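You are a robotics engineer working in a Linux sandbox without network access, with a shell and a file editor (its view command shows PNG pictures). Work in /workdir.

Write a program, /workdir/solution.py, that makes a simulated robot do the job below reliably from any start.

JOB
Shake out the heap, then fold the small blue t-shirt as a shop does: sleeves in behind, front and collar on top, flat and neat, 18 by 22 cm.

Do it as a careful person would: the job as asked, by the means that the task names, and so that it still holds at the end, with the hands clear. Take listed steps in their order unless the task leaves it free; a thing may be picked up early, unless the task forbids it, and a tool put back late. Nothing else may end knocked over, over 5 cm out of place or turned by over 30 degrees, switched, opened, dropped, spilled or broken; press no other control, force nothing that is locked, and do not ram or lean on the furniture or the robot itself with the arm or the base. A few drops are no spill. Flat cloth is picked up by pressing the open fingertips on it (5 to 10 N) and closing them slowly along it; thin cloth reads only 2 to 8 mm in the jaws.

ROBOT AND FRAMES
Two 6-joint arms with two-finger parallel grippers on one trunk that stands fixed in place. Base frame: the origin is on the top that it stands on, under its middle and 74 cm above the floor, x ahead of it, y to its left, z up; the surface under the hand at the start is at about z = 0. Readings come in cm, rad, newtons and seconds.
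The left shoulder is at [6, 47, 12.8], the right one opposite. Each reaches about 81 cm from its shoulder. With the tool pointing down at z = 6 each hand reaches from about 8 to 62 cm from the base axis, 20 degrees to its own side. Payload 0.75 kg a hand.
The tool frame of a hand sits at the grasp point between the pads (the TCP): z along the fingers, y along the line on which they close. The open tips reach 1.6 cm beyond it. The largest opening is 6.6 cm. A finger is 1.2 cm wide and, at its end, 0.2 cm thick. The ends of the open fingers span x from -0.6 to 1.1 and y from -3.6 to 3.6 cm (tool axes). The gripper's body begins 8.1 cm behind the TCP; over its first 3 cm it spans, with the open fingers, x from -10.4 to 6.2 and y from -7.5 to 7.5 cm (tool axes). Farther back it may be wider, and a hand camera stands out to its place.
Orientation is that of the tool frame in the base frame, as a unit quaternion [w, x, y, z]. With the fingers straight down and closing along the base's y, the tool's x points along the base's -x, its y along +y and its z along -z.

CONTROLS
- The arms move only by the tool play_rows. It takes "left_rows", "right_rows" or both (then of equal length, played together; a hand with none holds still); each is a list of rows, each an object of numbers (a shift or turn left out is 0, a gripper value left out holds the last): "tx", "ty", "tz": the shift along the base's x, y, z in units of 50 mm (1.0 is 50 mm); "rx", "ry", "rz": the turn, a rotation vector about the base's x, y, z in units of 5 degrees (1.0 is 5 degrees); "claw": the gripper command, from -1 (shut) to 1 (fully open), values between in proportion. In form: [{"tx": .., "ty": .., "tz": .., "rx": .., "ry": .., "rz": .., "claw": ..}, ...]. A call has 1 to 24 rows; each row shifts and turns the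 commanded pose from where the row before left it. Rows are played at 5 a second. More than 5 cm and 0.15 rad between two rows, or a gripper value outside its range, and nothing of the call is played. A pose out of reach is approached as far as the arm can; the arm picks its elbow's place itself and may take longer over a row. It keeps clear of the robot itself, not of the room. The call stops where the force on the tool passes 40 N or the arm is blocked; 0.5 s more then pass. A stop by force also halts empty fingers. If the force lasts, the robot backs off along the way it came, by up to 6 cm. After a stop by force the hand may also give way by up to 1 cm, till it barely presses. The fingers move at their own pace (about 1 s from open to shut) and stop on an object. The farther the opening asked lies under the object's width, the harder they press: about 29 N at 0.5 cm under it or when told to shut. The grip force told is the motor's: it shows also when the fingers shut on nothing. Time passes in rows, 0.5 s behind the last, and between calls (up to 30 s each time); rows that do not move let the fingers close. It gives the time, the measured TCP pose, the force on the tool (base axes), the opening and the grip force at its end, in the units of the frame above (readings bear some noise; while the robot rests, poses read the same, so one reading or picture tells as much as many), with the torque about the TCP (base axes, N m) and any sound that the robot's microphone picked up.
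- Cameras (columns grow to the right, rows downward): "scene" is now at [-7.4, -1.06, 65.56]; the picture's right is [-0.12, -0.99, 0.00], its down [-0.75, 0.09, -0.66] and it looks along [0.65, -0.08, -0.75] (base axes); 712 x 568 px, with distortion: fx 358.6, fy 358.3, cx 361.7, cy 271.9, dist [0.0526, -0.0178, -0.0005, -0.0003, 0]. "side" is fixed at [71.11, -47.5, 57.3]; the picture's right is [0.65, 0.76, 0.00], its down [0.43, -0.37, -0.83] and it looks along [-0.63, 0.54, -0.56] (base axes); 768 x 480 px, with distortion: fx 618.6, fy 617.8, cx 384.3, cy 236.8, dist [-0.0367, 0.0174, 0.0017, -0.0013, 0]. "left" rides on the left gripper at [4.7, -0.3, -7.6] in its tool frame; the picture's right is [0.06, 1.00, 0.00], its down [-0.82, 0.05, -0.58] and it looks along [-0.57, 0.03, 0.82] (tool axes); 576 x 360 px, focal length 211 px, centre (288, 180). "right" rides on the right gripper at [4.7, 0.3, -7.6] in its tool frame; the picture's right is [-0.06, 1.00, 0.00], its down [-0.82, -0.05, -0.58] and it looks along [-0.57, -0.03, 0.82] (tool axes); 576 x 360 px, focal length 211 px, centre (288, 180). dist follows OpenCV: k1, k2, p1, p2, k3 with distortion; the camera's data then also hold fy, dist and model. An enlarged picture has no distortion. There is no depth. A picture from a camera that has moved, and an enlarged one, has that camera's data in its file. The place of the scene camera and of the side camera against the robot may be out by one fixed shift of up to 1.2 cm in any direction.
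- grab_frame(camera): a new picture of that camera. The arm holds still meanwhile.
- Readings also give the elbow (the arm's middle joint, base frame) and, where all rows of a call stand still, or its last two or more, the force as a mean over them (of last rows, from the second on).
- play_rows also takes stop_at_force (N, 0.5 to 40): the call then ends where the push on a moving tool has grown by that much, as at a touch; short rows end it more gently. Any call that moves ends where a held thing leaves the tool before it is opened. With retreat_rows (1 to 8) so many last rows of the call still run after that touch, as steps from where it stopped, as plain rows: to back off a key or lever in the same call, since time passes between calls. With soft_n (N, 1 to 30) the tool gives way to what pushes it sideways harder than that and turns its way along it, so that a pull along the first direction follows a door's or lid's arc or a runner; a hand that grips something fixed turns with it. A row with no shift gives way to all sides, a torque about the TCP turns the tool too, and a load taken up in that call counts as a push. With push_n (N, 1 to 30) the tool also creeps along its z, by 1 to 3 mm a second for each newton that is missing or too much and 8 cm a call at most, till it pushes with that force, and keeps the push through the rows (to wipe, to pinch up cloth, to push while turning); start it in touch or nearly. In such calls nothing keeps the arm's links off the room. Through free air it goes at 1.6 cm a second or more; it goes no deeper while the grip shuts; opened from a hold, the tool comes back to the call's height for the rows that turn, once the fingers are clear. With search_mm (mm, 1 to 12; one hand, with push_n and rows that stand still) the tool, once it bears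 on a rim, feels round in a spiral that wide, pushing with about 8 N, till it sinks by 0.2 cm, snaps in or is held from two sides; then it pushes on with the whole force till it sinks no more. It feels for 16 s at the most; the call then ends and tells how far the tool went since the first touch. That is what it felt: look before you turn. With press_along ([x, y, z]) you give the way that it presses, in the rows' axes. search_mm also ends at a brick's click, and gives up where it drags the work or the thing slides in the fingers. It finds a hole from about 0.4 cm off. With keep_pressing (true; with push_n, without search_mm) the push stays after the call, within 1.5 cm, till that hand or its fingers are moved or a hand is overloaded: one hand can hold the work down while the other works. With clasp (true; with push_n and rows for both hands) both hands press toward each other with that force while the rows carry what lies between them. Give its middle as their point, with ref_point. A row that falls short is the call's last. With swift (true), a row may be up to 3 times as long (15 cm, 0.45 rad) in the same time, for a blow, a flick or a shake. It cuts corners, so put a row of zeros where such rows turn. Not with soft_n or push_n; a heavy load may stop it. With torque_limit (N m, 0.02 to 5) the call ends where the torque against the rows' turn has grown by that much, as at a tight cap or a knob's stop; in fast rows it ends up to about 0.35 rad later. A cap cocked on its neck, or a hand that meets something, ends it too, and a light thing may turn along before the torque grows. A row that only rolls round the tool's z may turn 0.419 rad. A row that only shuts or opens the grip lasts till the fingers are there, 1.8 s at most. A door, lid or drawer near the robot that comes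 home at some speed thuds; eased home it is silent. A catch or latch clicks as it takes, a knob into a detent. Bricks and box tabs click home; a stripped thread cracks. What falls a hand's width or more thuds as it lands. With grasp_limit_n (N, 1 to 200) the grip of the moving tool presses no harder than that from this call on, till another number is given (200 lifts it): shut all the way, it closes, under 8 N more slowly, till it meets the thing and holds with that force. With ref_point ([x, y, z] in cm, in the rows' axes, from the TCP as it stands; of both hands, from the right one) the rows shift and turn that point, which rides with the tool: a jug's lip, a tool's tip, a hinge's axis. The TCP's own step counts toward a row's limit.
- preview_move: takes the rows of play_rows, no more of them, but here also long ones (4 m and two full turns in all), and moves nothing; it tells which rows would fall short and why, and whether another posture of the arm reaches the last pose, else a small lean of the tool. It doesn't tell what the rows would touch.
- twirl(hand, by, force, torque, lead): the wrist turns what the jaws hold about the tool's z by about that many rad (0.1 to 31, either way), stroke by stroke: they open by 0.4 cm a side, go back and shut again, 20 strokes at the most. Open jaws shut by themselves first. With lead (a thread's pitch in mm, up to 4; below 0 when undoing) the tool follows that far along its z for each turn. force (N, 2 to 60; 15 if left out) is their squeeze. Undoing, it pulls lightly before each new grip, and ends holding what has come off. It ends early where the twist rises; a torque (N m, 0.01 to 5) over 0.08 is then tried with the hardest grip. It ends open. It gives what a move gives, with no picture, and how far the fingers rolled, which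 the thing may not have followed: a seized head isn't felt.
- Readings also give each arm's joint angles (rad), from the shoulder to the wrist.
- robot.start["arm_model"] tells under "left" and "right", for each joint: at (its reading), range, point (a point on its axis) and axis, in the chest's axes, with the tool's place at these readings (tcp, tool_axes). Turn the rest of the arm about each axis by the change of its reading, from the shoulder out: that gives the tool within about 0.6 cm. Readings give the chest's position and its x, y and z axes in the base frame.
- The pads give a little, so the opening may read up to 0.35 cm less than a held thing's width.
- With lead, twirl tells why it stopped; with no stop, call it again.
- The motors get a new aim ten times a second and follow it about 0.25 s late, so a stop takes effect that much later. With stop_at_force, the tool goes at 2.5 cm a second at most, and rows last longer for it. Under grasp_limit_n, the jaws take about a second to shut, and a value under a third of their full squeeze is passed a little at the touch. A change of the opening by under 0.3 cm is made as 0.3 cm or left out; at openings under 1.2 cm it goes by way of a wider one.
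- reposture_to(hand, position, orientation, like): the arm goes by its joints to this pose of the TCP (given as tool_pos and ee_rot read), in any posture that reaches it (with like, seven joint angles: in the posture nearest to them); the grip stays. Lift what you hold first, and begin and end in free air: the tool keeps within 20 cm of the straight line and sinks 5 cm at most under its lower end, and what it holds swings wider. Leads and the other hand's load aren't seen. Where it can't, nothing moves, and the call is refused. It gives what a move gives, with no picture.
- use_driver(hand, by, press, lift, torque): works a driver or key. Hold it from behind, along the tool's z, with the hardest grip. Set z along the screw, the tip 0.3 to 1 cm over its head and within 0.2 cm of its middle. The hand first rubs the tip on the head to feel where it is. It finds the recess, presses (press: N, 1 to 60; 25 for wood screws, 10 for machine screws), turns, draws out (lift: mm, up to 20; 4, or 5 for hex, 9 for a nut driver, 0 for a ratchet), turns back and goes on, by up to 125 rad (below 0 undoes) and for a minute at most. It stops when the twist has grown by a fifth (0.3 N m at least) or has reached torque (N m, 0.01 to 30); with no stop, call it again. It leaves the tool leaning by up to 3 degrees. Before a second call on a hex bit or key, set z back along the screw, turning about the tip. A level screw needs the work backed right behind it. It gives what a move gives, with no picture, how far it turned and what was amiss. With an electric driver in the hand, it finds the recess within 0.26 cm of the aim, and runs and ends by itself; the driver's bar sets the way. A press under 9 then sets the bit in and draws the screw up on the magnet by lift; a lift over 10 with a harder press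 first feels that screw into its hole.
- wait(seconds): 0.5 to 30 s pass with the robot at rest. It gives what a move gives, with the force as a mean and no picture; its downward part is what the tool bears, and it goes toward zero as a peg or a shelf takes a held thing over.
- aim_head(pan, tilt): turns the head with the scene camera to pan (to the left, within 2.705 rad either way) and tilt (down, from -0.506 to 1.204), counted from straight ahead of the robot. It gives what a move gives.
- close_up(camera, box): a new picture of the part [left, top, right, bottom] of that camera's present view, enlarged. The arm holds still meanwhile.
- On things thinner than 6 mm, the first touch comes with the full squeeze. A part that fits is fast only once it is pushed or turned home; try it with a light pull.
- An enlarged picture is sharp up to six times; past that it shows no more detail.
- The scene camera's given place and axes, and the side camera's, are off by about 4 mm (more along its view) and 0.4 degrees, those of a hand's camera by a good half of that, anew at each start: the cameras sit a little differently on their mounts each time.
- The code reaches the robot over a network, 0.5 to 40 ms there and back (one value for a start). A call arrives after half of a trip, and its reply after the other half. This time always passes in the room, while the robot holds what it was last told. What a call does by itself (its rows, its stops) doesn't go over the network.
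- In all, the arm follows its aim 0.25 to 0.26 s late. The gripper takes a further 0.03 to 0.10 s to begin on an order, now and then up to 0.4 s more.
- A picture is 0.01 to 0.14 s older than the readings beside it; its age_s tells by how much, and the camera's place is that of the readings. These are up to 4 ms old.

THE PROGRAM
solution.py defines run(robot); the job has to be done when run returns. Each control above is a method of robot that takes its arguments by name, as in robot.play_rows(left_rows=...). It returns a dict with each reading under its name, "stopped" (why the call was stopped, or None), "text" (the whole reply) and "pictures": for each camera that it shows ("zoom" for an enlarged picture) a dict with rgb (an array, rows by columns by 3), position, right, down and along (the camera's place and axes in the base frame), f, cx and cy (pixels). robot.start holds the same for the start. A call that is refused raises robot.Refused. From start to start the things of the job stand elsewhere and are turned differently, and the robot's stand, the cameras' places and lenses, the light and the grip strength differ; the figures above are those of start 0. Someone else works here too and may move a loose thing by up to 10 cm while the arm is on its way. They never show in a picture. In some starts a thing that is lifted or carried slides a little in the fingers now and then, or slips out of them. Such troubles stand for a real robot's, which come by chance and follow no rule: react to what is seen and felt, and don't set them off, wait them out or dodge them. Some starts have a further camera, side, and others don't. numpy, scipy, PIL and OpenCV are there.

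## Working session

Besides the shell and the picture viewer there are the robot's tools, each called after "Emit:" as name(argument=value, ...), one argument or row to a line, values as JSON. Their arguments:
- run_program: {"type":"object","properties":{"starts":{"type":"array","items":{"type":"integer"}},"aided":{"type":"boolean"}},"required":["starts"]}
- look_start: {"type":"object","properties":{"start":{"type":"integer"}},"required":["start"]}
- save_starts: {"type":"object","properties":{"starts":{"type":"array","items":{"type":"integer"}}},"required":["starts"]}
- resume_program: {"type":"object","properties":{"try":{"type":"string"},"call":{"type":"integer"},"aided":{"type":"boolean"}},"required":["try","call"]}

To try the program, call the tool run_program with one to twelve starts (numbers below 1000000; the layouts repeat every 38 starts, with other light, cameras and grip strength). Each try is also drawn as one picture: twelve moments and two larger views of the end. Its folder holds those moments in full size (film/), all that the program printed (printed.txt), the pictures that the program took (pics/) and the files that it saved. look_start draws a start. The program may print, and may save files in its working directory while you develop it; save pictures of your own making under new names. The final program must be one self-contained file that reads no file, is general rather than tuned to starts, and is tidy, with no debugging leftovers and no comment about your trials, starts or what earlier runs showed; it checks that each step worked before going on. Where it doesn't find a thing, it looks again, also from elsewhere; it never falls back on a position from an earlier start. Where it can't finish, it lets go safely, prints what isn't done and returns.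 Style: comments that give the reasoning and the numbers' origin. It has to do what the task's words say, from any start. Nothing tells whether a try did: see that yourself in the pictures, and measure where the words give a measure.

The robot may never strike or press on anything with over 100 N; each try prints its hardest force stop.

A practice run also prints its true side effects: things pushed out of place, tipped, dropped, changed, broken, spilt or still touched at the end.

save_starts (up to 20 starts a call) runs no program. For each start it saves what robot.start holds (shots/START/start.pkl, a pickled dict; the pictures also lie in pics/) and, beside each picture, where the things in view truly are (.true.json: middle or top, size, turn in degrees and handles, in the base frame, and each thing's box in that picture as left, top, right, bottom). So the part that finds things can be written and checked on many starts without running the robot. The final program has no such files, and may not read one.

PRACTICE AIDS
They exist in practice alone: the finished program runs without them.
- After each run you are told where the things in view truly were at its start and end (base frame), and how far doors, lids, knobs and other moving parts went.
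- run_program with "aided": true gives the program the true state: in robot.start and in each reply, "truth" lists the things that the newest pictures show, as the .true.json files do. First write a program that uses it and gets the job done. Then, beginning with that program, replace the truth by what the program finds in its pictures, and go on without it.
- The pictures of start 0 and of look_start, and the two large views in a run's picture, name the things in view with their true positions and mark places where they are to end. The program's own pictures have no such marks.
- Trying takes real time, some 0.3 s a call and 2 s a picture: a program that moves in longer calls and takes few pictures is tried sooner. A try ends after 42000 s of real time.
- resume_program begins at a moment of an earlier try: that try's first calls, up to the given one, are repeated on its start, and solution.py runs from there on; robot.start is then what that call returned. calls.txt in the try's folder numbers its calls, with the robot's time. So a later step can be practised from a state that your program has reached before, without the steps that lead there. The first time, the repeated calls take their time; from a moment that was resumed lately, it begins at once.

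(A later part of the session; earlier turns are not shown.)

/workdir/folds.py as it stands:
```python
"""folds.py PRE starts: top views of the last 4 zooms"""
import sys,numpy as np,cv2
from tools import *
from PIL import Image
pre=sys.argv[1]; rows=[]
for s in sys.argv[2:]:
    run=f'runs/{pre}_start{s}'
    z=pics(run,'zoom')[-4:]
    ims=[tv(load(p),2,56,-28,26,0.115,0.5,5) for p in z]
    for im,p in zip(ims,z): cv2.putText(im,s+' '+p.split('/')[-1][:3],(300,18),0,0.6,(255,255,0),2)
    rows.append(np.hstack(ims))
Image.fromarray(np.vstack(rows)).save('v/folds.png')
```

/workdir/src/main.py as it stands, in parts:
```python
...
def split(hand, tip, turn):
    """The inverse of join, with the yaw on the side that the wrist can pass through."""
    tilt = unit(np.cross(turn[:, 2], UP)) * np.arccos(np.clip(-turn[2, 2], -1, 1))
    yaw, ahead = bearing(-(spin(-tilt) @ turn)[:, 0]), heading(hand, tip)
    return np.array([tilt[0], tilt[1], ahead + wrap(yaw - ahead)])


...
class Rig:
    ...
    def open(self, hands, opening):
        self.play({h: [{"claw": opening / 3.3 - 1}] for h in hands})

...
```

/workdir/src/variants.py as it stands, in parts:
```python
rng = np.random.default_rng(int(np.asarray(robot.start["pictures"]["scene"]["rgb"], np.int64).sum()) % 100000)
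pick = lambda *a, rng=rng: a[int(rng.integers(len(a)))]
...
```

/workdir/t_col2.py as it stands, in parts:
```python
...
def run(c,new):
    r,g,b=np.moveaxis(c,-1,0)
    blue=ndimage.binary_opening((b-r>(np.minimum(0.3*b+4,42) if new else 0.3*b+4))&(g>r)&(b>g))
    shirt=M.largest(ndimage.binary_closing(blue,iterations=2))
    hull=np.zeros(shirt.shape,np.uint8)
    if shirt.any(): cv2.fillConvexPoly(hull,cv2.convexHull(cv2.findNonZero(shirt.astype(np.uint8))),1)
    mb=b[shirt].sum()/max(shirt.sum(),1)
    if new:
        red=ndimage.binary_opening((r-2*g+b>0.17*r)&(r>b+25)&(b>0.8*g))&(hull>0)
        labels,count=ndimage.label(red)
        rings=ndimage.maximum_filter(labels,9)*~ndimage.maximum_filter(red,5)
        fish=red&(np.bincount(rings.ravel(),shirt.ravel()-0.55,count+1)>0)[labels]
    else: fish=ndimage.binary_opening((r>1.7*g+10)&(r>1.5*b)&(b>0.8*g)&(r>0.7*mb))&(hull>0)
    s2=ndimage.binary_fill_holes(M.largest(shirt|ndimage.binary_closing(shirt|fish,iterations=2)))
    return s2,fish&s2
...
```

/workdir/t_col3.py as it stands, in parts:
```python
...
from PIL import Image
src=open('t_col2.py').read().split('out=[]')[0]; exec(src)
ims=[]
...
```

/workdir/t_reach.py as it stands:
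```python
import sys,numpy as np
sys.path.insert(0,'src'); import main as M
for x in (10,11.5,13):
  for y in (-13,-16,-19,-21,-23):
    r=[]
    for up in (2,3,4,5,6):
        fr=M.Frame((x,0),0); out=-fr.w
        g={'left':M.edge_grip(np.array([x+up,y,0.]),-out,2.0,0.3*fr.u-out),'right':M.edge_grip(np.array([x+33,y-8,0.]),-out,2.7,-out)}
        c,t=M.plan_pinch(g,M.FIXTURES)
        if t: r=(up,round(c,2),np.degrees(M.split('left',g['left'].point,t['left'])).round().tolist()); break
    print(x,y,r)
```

View /workdir/v/col.png

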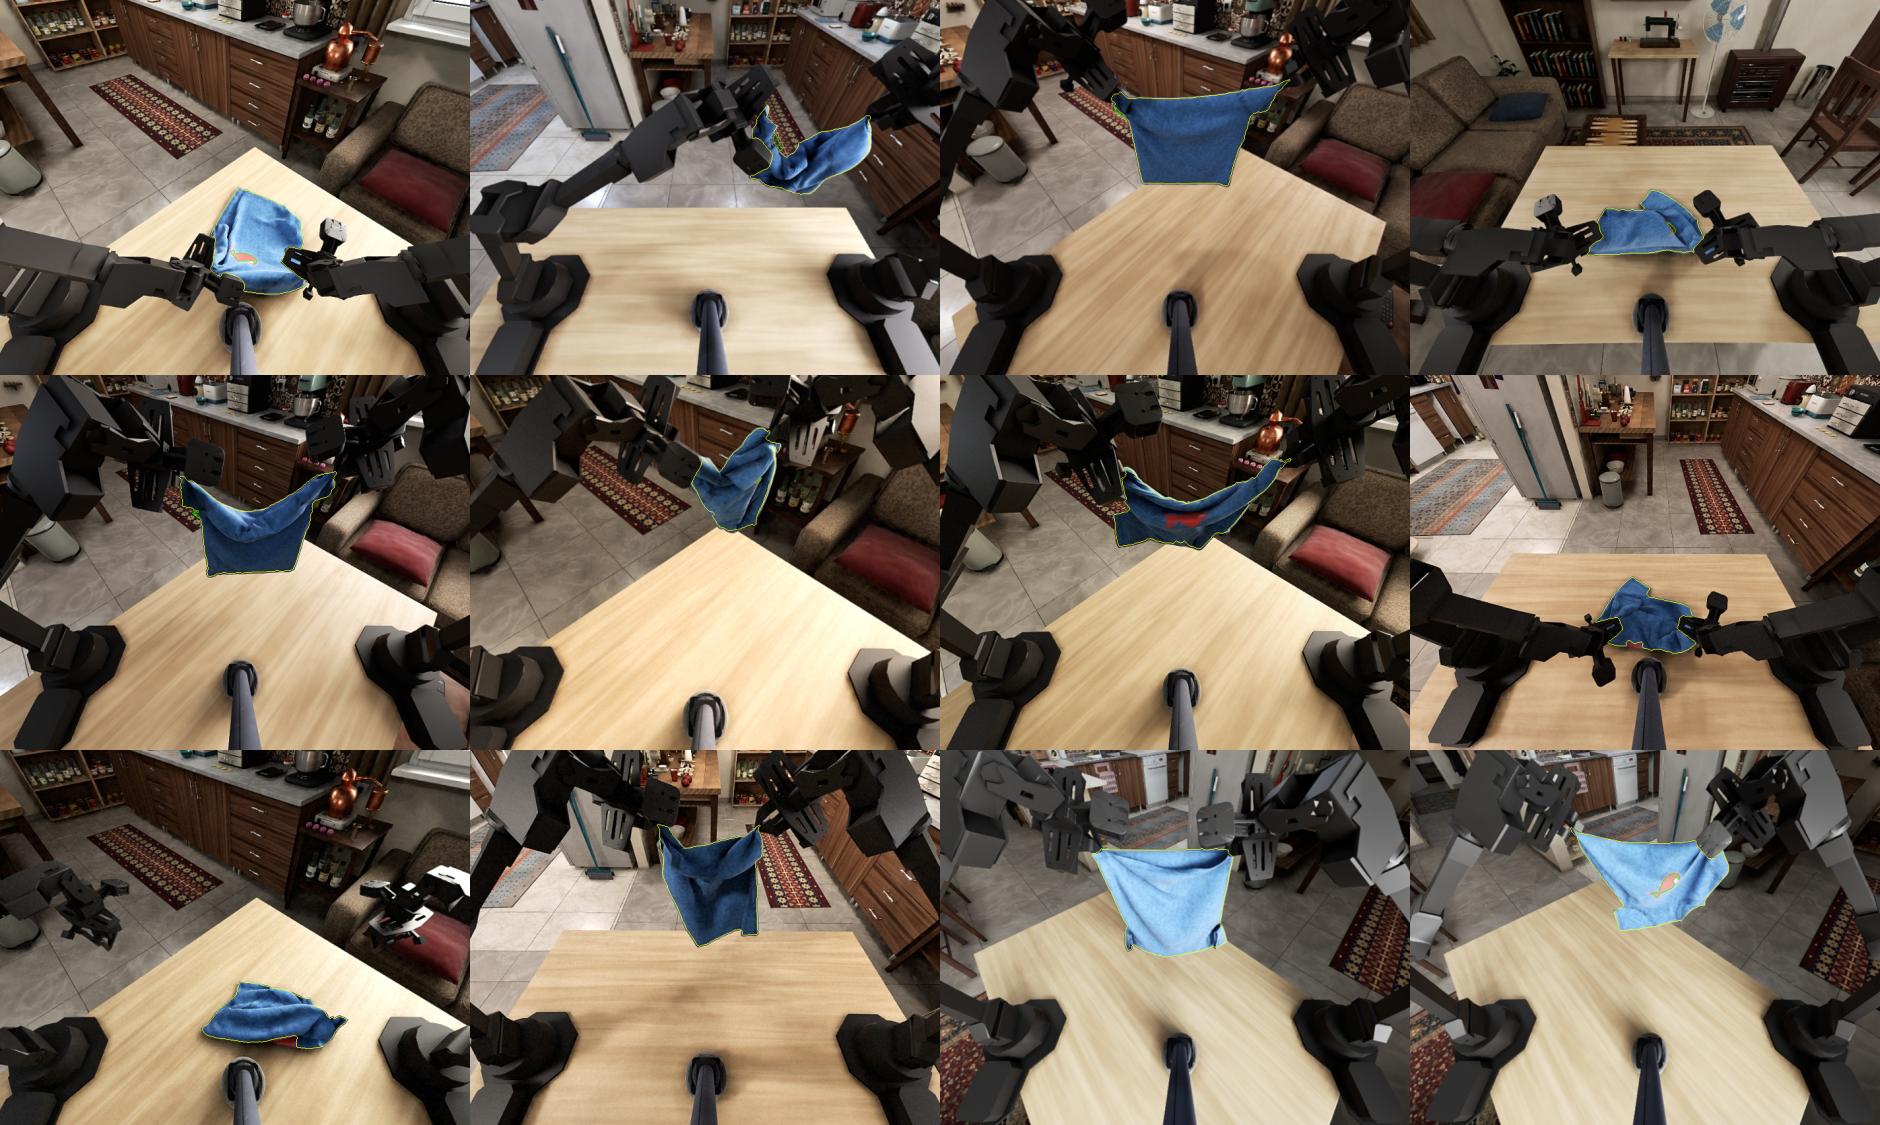

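```bash
cd /workdir; python3 - <<'EOF'
s=open('t_col2.py').read()
i=s.index("        red=ndimage"); j=s.index("    else: fish")
s=s[:i]+"        fish=ndimage.binary_opening((r-g>np.minimum(0.4*r+6,45))&(b>g-10)&(r>b+30)&(r>0.6*mb))&(hull>0)\n"+s[j:]
open('t_col2.py','w').write(s)
EOF
python3 t_col2.py | sed 's/np.int64//g' | tail -30
```

```text
('runs/012_start199/pics/030_scene.png', (20348), (20822), (0), (514))
('runs/012_start199/pics/128_scene.png', (25791), (26502), (0), (442))
('runs/012_start199/pics/058_scene.png', (27488), (28169), (0), (433))
('runs/012_start217/pics/058_scene.png', (27998), (28728), (5), (470))
('runs/010_start129/pics/024_scene.png', (16070), (16336), (0), (360))
('runs/012_start217/pics/030_scene.png', (19685), (20041), (20), (613))
('runs/012_start199/pics/094_scene.png', (24600), (25301), (0), (293))
('runs/010_start114/pics/046_scene.png', (19411), (19608), (0), (122))
('runs/011_start188/pics/052_scene.png', (26641), (26849), (0), (105))
('runs/010_start122/pics/073_scene.png', (11265), (11276), (0), (68))
('runs/012_start217/pics/094_scene.png', (27089), (27715), (124), (561))
('runs/010_start114/pics/074_scene.png', (24011), (24129), (0), (58))
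('runs/012_start227/pics/044_scene.png', (20192), (20292), (0), (56))
('runs/009_start93/pics/125_scene.png', (36370), (36608), (56), (252))
('runs/012_start203/pics/076_scene.png', (45921), (46219), (0), (50))
('runs/012_start192/pics/029_scene.png', (23547), (23696), (77), (283))
('runs/009_start76/pics/020_scene.png', (15633), (15775), (0), (37))
('runs/011_start164/pics/017_scene.png', (11744), (11966), (0), (32))
('runs/009_start94/pics/061_scene.png', (10694), (10925), (0), (26))
('runs/010_start125/pics/018_scene.png', (16180), (16337), (0), (26))
('runs/010_start129/pics/054_scene.png', (24345), (24814), (0), (22))
('runs/012_start217/pics/110_scene.png', (26120), (28604), (291), (626))
('runs/009_start86/pics/020_scene.png', (15831), (15935), (28), (79))
('runs/010_start119/pics/085_scene.png', (35724), (35885), (0), (21))

('runs/012_start207/pics/036_scene.png', (8505), (8505), (54), (41))
('runs/012_start227/pics/016_scene.png', (11044), (11062), (335), (325))
('runs/012_start193/pics/107_scene.png', (20479), (20503), (596), (584))
('runs/012_start203/pics/062_scene.png', (35210), (35711), (910), (892))
```

```bash
cd /workdir; for r in runs/01[0-2]_start*; do s=${r##*start}; echo "$((s%38)) $(grep -m1 '^table' $r/log.txt | cut -c7-) $(grep '^place' $r/log.txt | tail -1 | cut -c7-)"; done | sort -n; cat runs/012_start219/printed.txt | head; grep -c . runs/012_start219/log.txt
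```

```text
0 [(np.float64(0.0), 85.0), (np.float64(45.0), np.float64(44.8)), (np.float64(-45.5), np.float64(74.7))] place [10.5, -4.0, 0.0] 0.0 8.87 
1 [(np.float64(0.0), 85.0), (np.float64(-46.0), np.float64(56.6)), (np.float64(44.0), np.float64(46.0))] place [10.5, -3.0, 0.0] 0.0 7.02 
2 [(0.0, 85.0), (0.0, 40.0)] [10.5, 0.0, 0.0] 0.0 316.05 bias [0.2, 1.1, 0.0]
2 [(0.0, 85.0), (0.0, 40.4)] [10.5, 0.0, 0.0] 0.0 336.0 bias [-0.6, 1.0, 0.0]
3 [(0.0, 85.0), (-45.5, 54.3), (44.5, 44.4)] [11.75, -4.39, 0.0] 3.0 8.03 bias [0.6, 0.4, 0.0]
4 [(0.0, 85.0), (0.0, 50.1)] [10.5, 0.0, 0.0] 0.0 19.64 bias [-0.7, 0.55, 0.0]
5 [(np.float64(0.0), 85.0), (np.float64(-45.5), np.float64(54.5)), (np.float64(44.0), np.float64(45.6))] place [10.75, -4.44, 0.0] 3.0 7.79 
6 [(np.float64(0.0), 85.0), (np.float64(0.0), np.float64(49.3))] place [7.58, -3.98, 0.0] -21.0 30.16 
7 [(0.0, 85.0), (-0.5, 76.9)] [12.0, 0.0, 0.0] 0.0 4.17 bias [-1.6, 0.0, 0.0]
7 [(np.float64(0.0), 85.0), (np.float64(-1.0), np.float64(73.9))] place [12.5, 0.0, 0.0] 0.0 3.21 
8 [(0.0, 85.0), (-1.0, 76.1)] [12.0, 0.0, 0.0] 0.0 4.17 bias [-1.0, 1.0, 0.0]
8 [(np.float64(0.0), 85.0), (np.float64(0.0), np.float64(74.0))] place [12.5, 0.0, 0.0] 0.0 3.21 
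9 [(0.0, 85.0), (-45.0, 45.7)] [11.0, 4.0, 0.0] 0.0 9.7 bias [-0.7, 1.4, 0.0]
9 [(0.0, 85.0), (-46.0, 45.9)] [11.0, 4.0, 0.0] 0.0 9.24 bias [-1.8, 0.78, 0.0]
9 [(np.float64(0.0), 85.0), (np.float64(-45.5), np.float64(46.0))] place [10.5, 3.0, 0.0] 0.0 6.42 
11 [(np.float64(0.0), 85.0), (np.float64(44.5), np.float64(45.5)), (np.float64(-46.0), np.float64(56.0))] place [10.75, -4.44, 0.0] 3.0 7.72 
12 [(0.0, 85.0), (-46.0, 53.4), (44.0, 45.0)] [11.69, -3.39, 0.0] 3.0 6.7 bias [1.4, 0.0, 0.0]
13 [(0.0, 85.0), (-45.5, 54.9), (44.5, 46.2)] [11.75, -4.39, 0.0] 3.0 7.68 bias [-1.1, -0.1, 0.0]
13 [(np.float64(0.0), 85.0), (np.float64(-45.0), np.float64(54.2)), (np.float64(44.5), np.float64(45.0))] place [10.5, -4.0, 0.0] 0.0 8.6 
14 [(np.float64(0.0), 85.0), (np.float64(-45.5), np.float64(56.0)), (np.float64(44.5), np.float64(45.8))] place [10.5, -3.0, 0.0] 0.0 7.23 
15 [(np.float64(0.0), 85.0), (np.float64(44.5), np.float64(45.2)), (np.float64(-46.0), np.float64(54.8))] place [10.5, -4.0, 0.0] 0.0 8.19 
16 [(0.0, 85.0), (44.5, 46.0), (-45.0, 69.7)] [11.75, -4.39, 0.0] 3.0 8.64 bias [-0.86, -0.82, 0.0]
17 [(0.0, 85.0), (-0.5, 50.7)] [10.5, 0.0, 0.0] 0.0 23.09 bias [-1.6, 0.5, 0.0]
19 [(0.0, 85.0), (44.5, 46.1), (-45.5, 73.2)] [11.0, -4.0, 0.0] 0.0 9.7 bias [-0.45, -2.0, 0.0]
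22 [(0.0, 85.0), (-0.5, 36.6)] [7.04, 14.31, 0.0] 15.0 648.25 bias [-2.15, -0.4, 0.0]
22 [(0.0, 85.0), (0.0, 35.1)] [7.04, -14.31, 0.0] -15.0 627.29 bias [-0.2, -0.7, 0.0]
23 [(0.0, 85.0), (-0.5, 51.0)] [10.5, 0.0, 0.0] 0.0 17.19 bias [-1.31, -1.1, 0.0]
24 [(0.0, 85.0), (45.0, 44.8), (-46.0, 70.1)] [11.75, -4.39, 0.0] 3.0 8.43 bias [-0.45, 0.4, 0.0]
27 [(0.0, 85.0), (-45.5, 44.5)] [11.75, 4.39, 0.0] -3.0 8.55 bias [-0.6, -0.71, 0.0]
27 [(np.float64(0.0), 85.0), (np.float64(-45.5), np.float64(45.4))] place [10.5, 3.0, 0.0] 0.0 7.47 
28 [(0.0, 85.0), (44.5, 44.4), (-45.5, 60.1)] [11.75, -4.39, 0.0] 3.0 8.05 bias [0.35, 0.75, 0.0]
29 [(0.0, 85.0), (-0.5, 49.6)] [10.5, 0.0, 0.0] 0.0 15.54 bias [0.28, -0.99, 0.0]
34 [(0.0, 85.0), (0.0, 45.5)] [10.5, 0.0, 0.0] 0.0 99.83 bias [-0.38, 1.83, 0.0]
34 [(0.0, 85.0), (0.5, 45.5)] [10.5, -1.0, 0.0] 0.0 100.69 bias [-0.34, 0.01, 0.0]
36 [(0.0, 85.0), (44.5, 44.0), (-45.5, 68.7)] [11.75, -4.39, 0.0] 3.0 9.02 bias [0.8, 0.1, 0.0]
37 [(0.0, 85.0), (0.0, 41.5)] [10.5, 0.0, 0.0] 0.0 330.66 bias [-1.6, -0.6, 0.0]
250
```

```bash
cd /workdir; sed -i 's/for x in (10,11.5,13)/for x in (5.5,7,8.5,10)/; s/for y in (-13,-16,-19,-21,-23)/for y in (-13,-16,-19)/; s/for up in (2,3,4,5,6)/for up in (2,3,4,5,6,7,8,9)/' t_reach.py; python3 t_reach.py; python3 folds.py 012 192 224 219 193
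```

```text
5.5 -13 (2, np.float64(0.38), [-6.0, 10.0, -150.0])
5.5 -16 (2, np.float64(0.65), [-14.0, 14.0, -135.0])
5.5 -19 (2, np.float64(0.93), [-23.0, 23.0, -135.0])
7 -13 (2, np.float64(0.32), [-4.0, -7.0, -30.0])
7 -16 (2, np.float64(0.65), [-14.0, 14.0, -135.0])
7 -19 (2, np.float64(0.93), [-23.0, 23.0, -135.0])
8.5 -13 (2, np.float64(0.32), [-4.0, -7.0, -30.0])
8.5 -16 (2, np.float64(0.56), [-11.0, -11.0, -45.0])
8.5 -19 (2, np.float64(0.98), [-21.0, 12.0, -120.0])
10 -13 (2, np.float64(0.31), [-4.0, -7.0, -30.0])
10 -16 (2, np.float64(0.56), [-11.0, -11.0, -45.0])
10 -19 (2, np.float64(0.96), [-21.0, -12.0, -60.0])
```

View /workdir/v/folds.png

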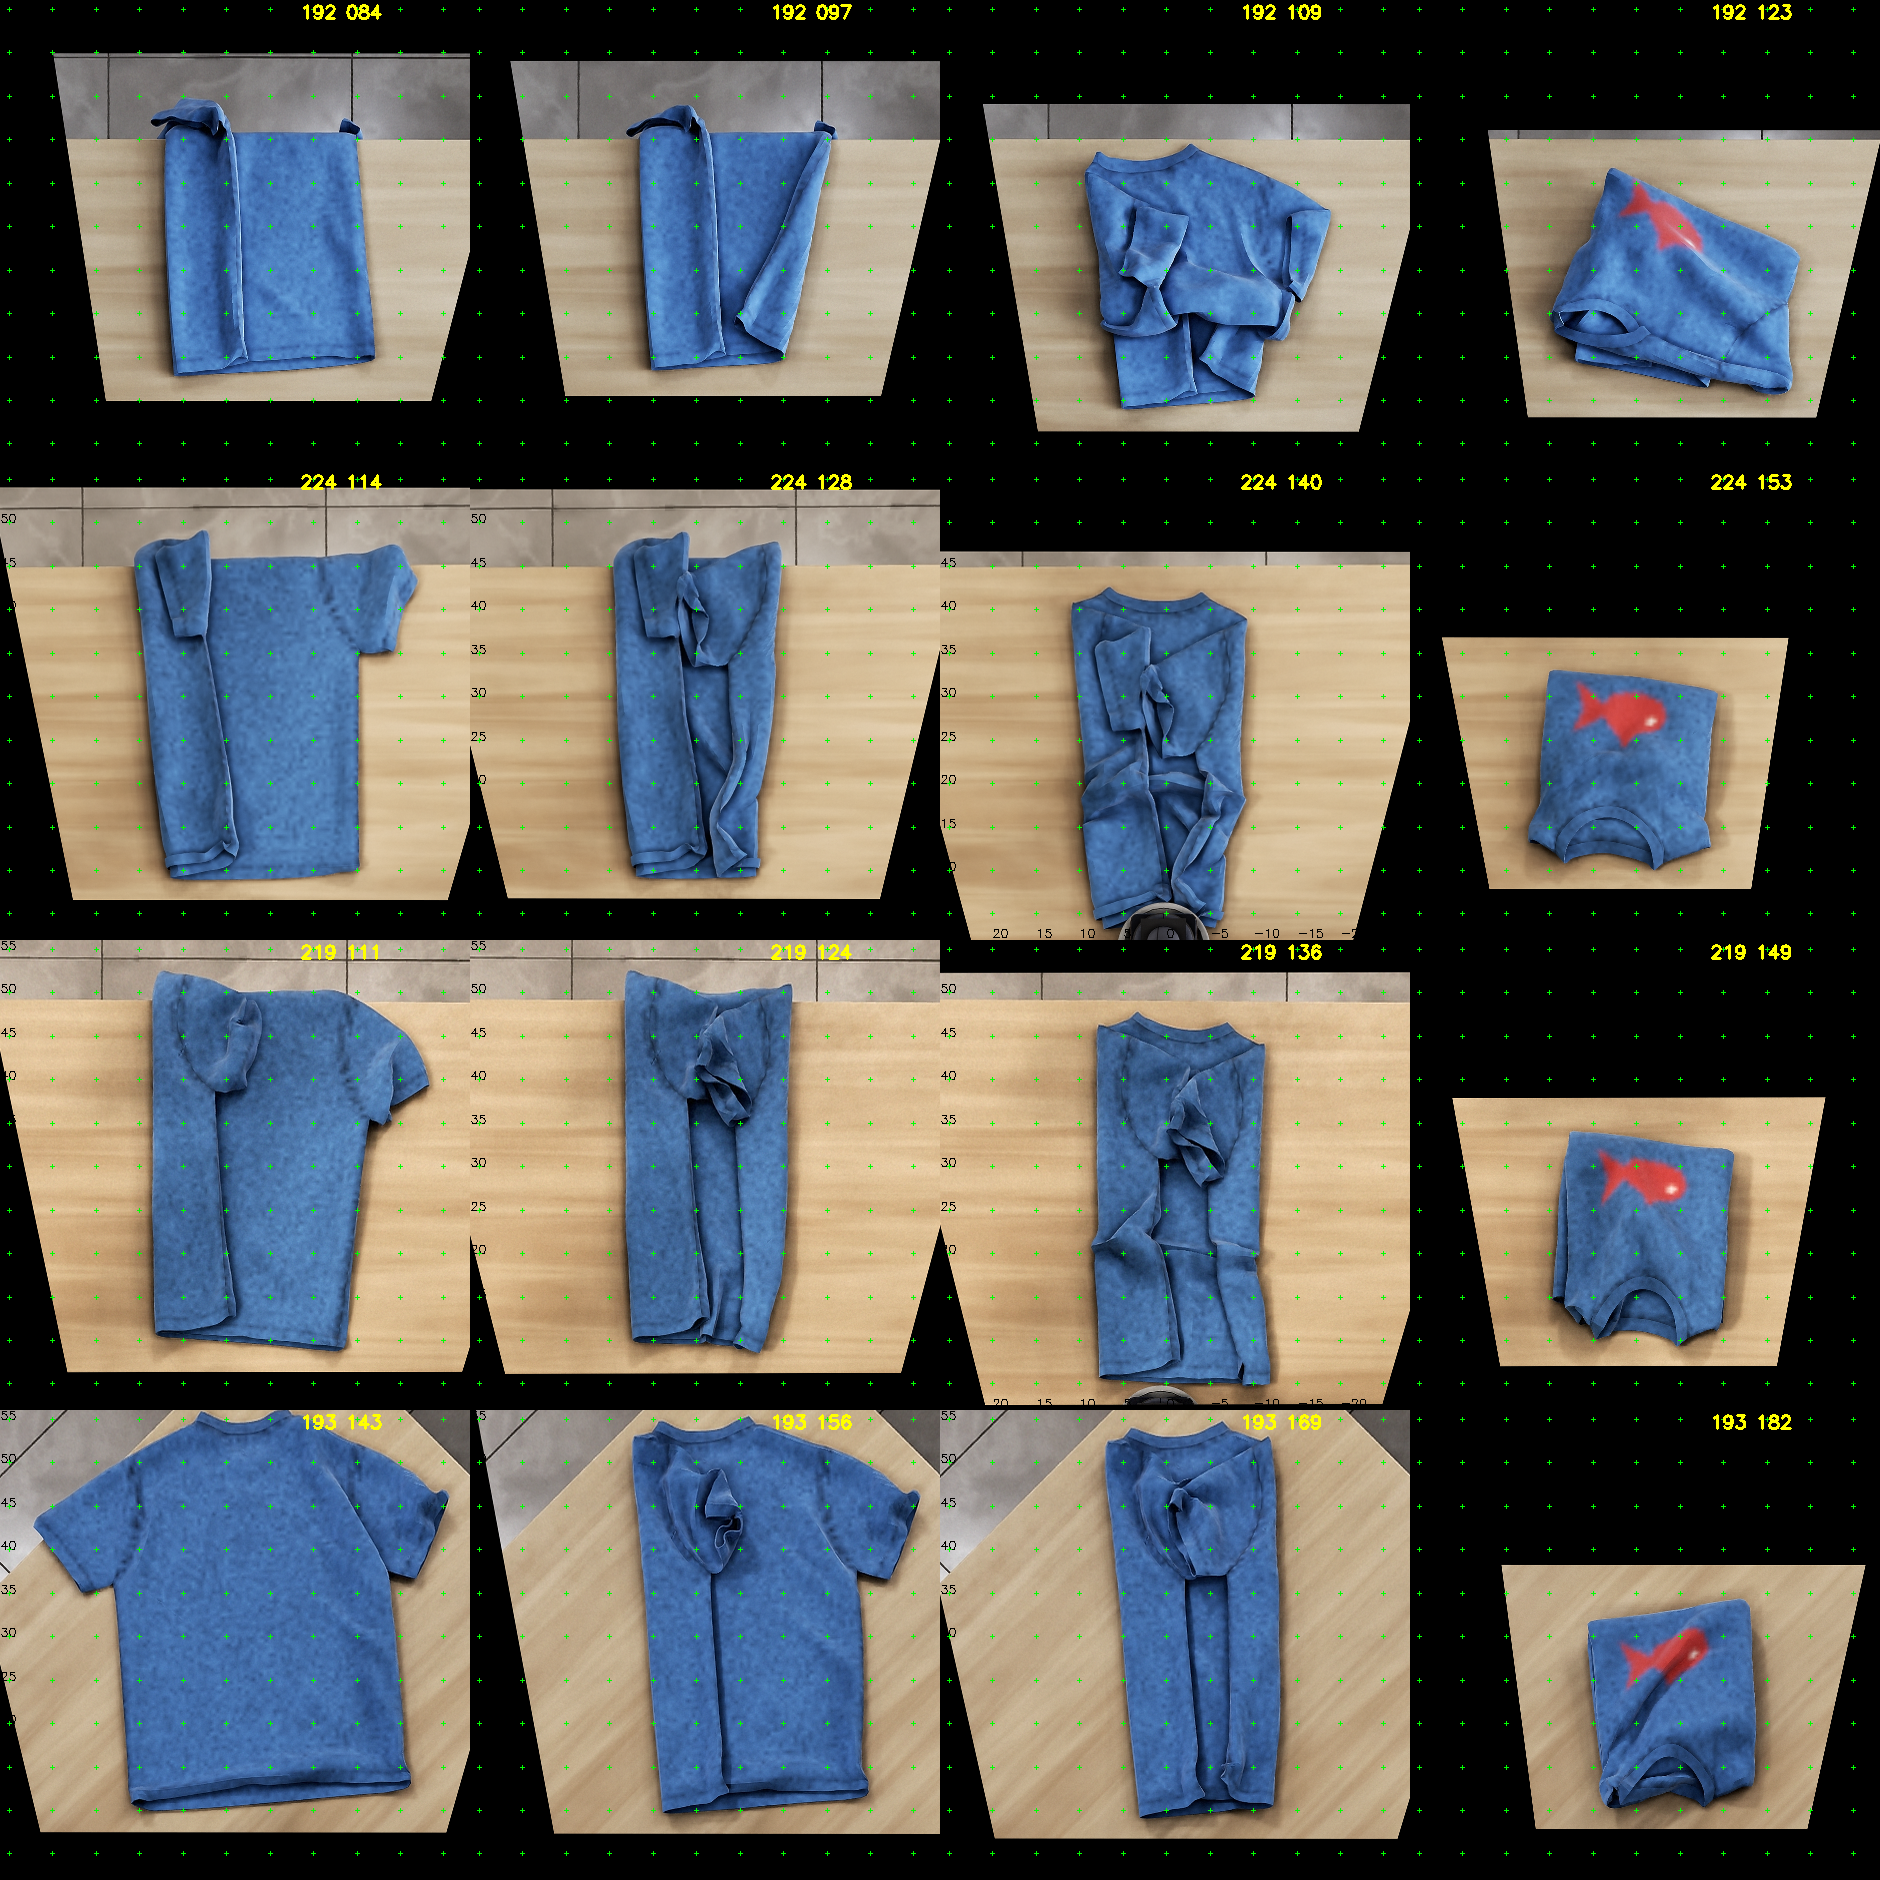

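```bash
cd /workdir; cat runs/01[0-2]_start*/log.txt | grep -o ' w[0-9.]* g[-0-9.]*' | python3 -c "
import sys,numpy as np
a=np.array([[float(x[1:]) for x in l.split()] for l in sys.stdin])
for lo,hi in ((0,.005),(.005,.05),(.05,.1),(.1,.5),(.5,1),(1,1.5),(1.5,1.9),(1.9,2.4),(2.4,3.2),(3.2,7)):
    m=(a[:,0]>=lo)&(a[:,0]<hi); print(lo,hi,m.sum(),np.percentile(a[m,1],[0,5,50,95,100]).round(1) if m.any() else '')
"; grep -n -A14 'fling\|spread?' runs/012_start192/log.txt | cut -c1-170 | grep -v 'pic scene' | head -20; grep -B12 'spread?' runs/012_start192/log.txt | cut -c1-170 | tail -14
```

```text
0 0.005 20 [15.9 19.1 25.5 30.8 31.1]
0.005 0.05 0 
0.05 0.1 1 [31.1 31.1 31.1 31.1 31.1]
0.1 0.5 1722 [ 1.9  4.7 26.  33.3 33.7]
0.5 1 65 [ 2.6  2.9  6.5 32.8 33.4]
1 1.5 1 [0.2 0.2 0.2 0.2 0.2]
1.5 1.9 1 [0.1 0.1 0.1 0.1 0.1]
1.9 2.4 126 [ 0.   0.   0.1  0.2 10. ]
2.4 3.2 788 [0.  0.  0.1 0.2 2.3]
3.2 7 947 [0.  0.  0.1 0.2 1.7]
9:spread? [12.54, -26.53, 0.0] -9.67 width 17.78 length 17.66 low 0.51 high 0.57 sleeves [12.63, 9.88]
10-== tips
11-pinch {'left': [10.6, -20.2], 'right': [24.3, -35.2]} cost 0.48
12-  turns {'left': [-25.0, -13.0, -61.0], 'right': [0.0, -0.0, -16.0]}
13-  to [10.56, -20.16, 8.0] [24.29, -35.16, 8.0]
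14-  [6] t=6.9 rows=11 stop=None L [10.2, -19.7, 7.6] F[0.1, 3.5, 1.6] w5.01 g0.0 R [24.1, -35.3, 8.5] F[0.6, -0.8, 2.7] w5.01 g0.1
16-  [8] pic left 
17-tip left [10.56, -20.16, 0.0] -> [9.0, -20.8, 0.0] 0.13
18-  [9] pic right 
19-tip right [24.29, -35.16, 0.0] -> [25.0, -35.6, 0.0] 0.19
20-replan True
21-  to [10.56, -19.54, 0.7] [23.27, -34.6, 0.7]
22-  [10] t=9.7 rows=9 stop=None L [10.6, -19.7, 1.2] F[0.4, -1.0, 3.9] w5.01 g0.2 R [23.4, -34.7, 0.7] F[1.1, -0.7, 3.2] w5.01 g0.0
23-  [11] t=12.6 rows=5 stop=None L [11.0, -19.9, 0.6] F[0.6, 0.2, 7.0] w0.31 g25.0 R [23.3, -34.5, 0.3] F[-0.7, 1.1, 9.9] w0.31 g24.9
--
104:spread? [11.31, 0.55, 0.0] -1.33 width 31.85 length 29.69 low 1.0 high 1.0 sleeves [19.9, 17.89]
105-== fold
106-pinch {'right': [14.2, 16.2], 'left': [38.3, 18.9]} cost 0.64
107-  turns {'right': [14.0, -14.0, 44.0], 'left': [0.0, -0.0, -1.0]}
108-  to [13.05, 15.74, 4.0] [38.28, 18.86, 4.0]
--
  to [30.5, 14.18, 47.0] [30.5, -14.18, 47.0]
  [51] t=69.7 rows=12 stop=None L [30.4, 13.8, 46.4] F[-1.5, 5.1, -5.2] w0.17 g25.3 R [30.7, -14.3, 46.5] F[-1.9, -6.0, -5.5] w0.2 g24.7
  [53] pic scene [{'name': 'small blue t-shirt', 'centre': [30.3, -1.0, 24.5], 'corners': [[29.5, 18.5, 10.6], [25.5, 15.8, 11.5], [29.3, -19.8, 11.4], [31.3, -18.4, 12.3
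hang span 28.0 sag -0.0 length 43.8 aside 18.1 fish 27.48
  to [12.5, 14.43, 1.3] [12.5, -14.43, 1.3]
  [54] t=74.8 rows=14 stop=None L [13.2, 15.0, 1.7] F[0.4, -0.9, 2.2] w0.17 g25.1 R [12.8, -14.4, 1.5] F[-0.5, 1.4, 1.7] w0.17 g25.5
  [55] t=76.4 rows=1 stop=None L [13.1, 15.0, 1.6] F[1.2, 0.5, 1.6] w2.97 g0.1 R [12.7, -14.5, 1.4] F[-0.3, -0.6, 0.9] w2.97 g0.0
  to [27.0, 35.0, 19.0] [27.0, -35.0, 19.0]
  [56] t=79.4 rows=12 stop=None L [26.5, 34.8, 18.6] F[-1.4, 1.4, -2.8] w2.97 g0.0 R [26.3, -35.0, 18.9] F[-2.7, -1.9, -0.8] w2.97 g0.1
place [10.5, 0.0, 0.0] 0.0 349.2 bias [-0.8, 1.8, 0.0]
  [57] pic scene [{'name': 'small blue t-shirt', 'centre': [32.7, -0.6, -2.1], 'corners': [[43.6, 18.1, -8.2], [12.3, 15.6, 1.3], [11.3, -15.8, 0.3], [41.9, -20.0, -6.3]]
look area 933.16 fish 0.0
spread? [11.31, 0.55, 0.0] -1.33 width 31.85 length 29.69 low 1.0 high 1.0 sleeves [19.9, 17.89]
```

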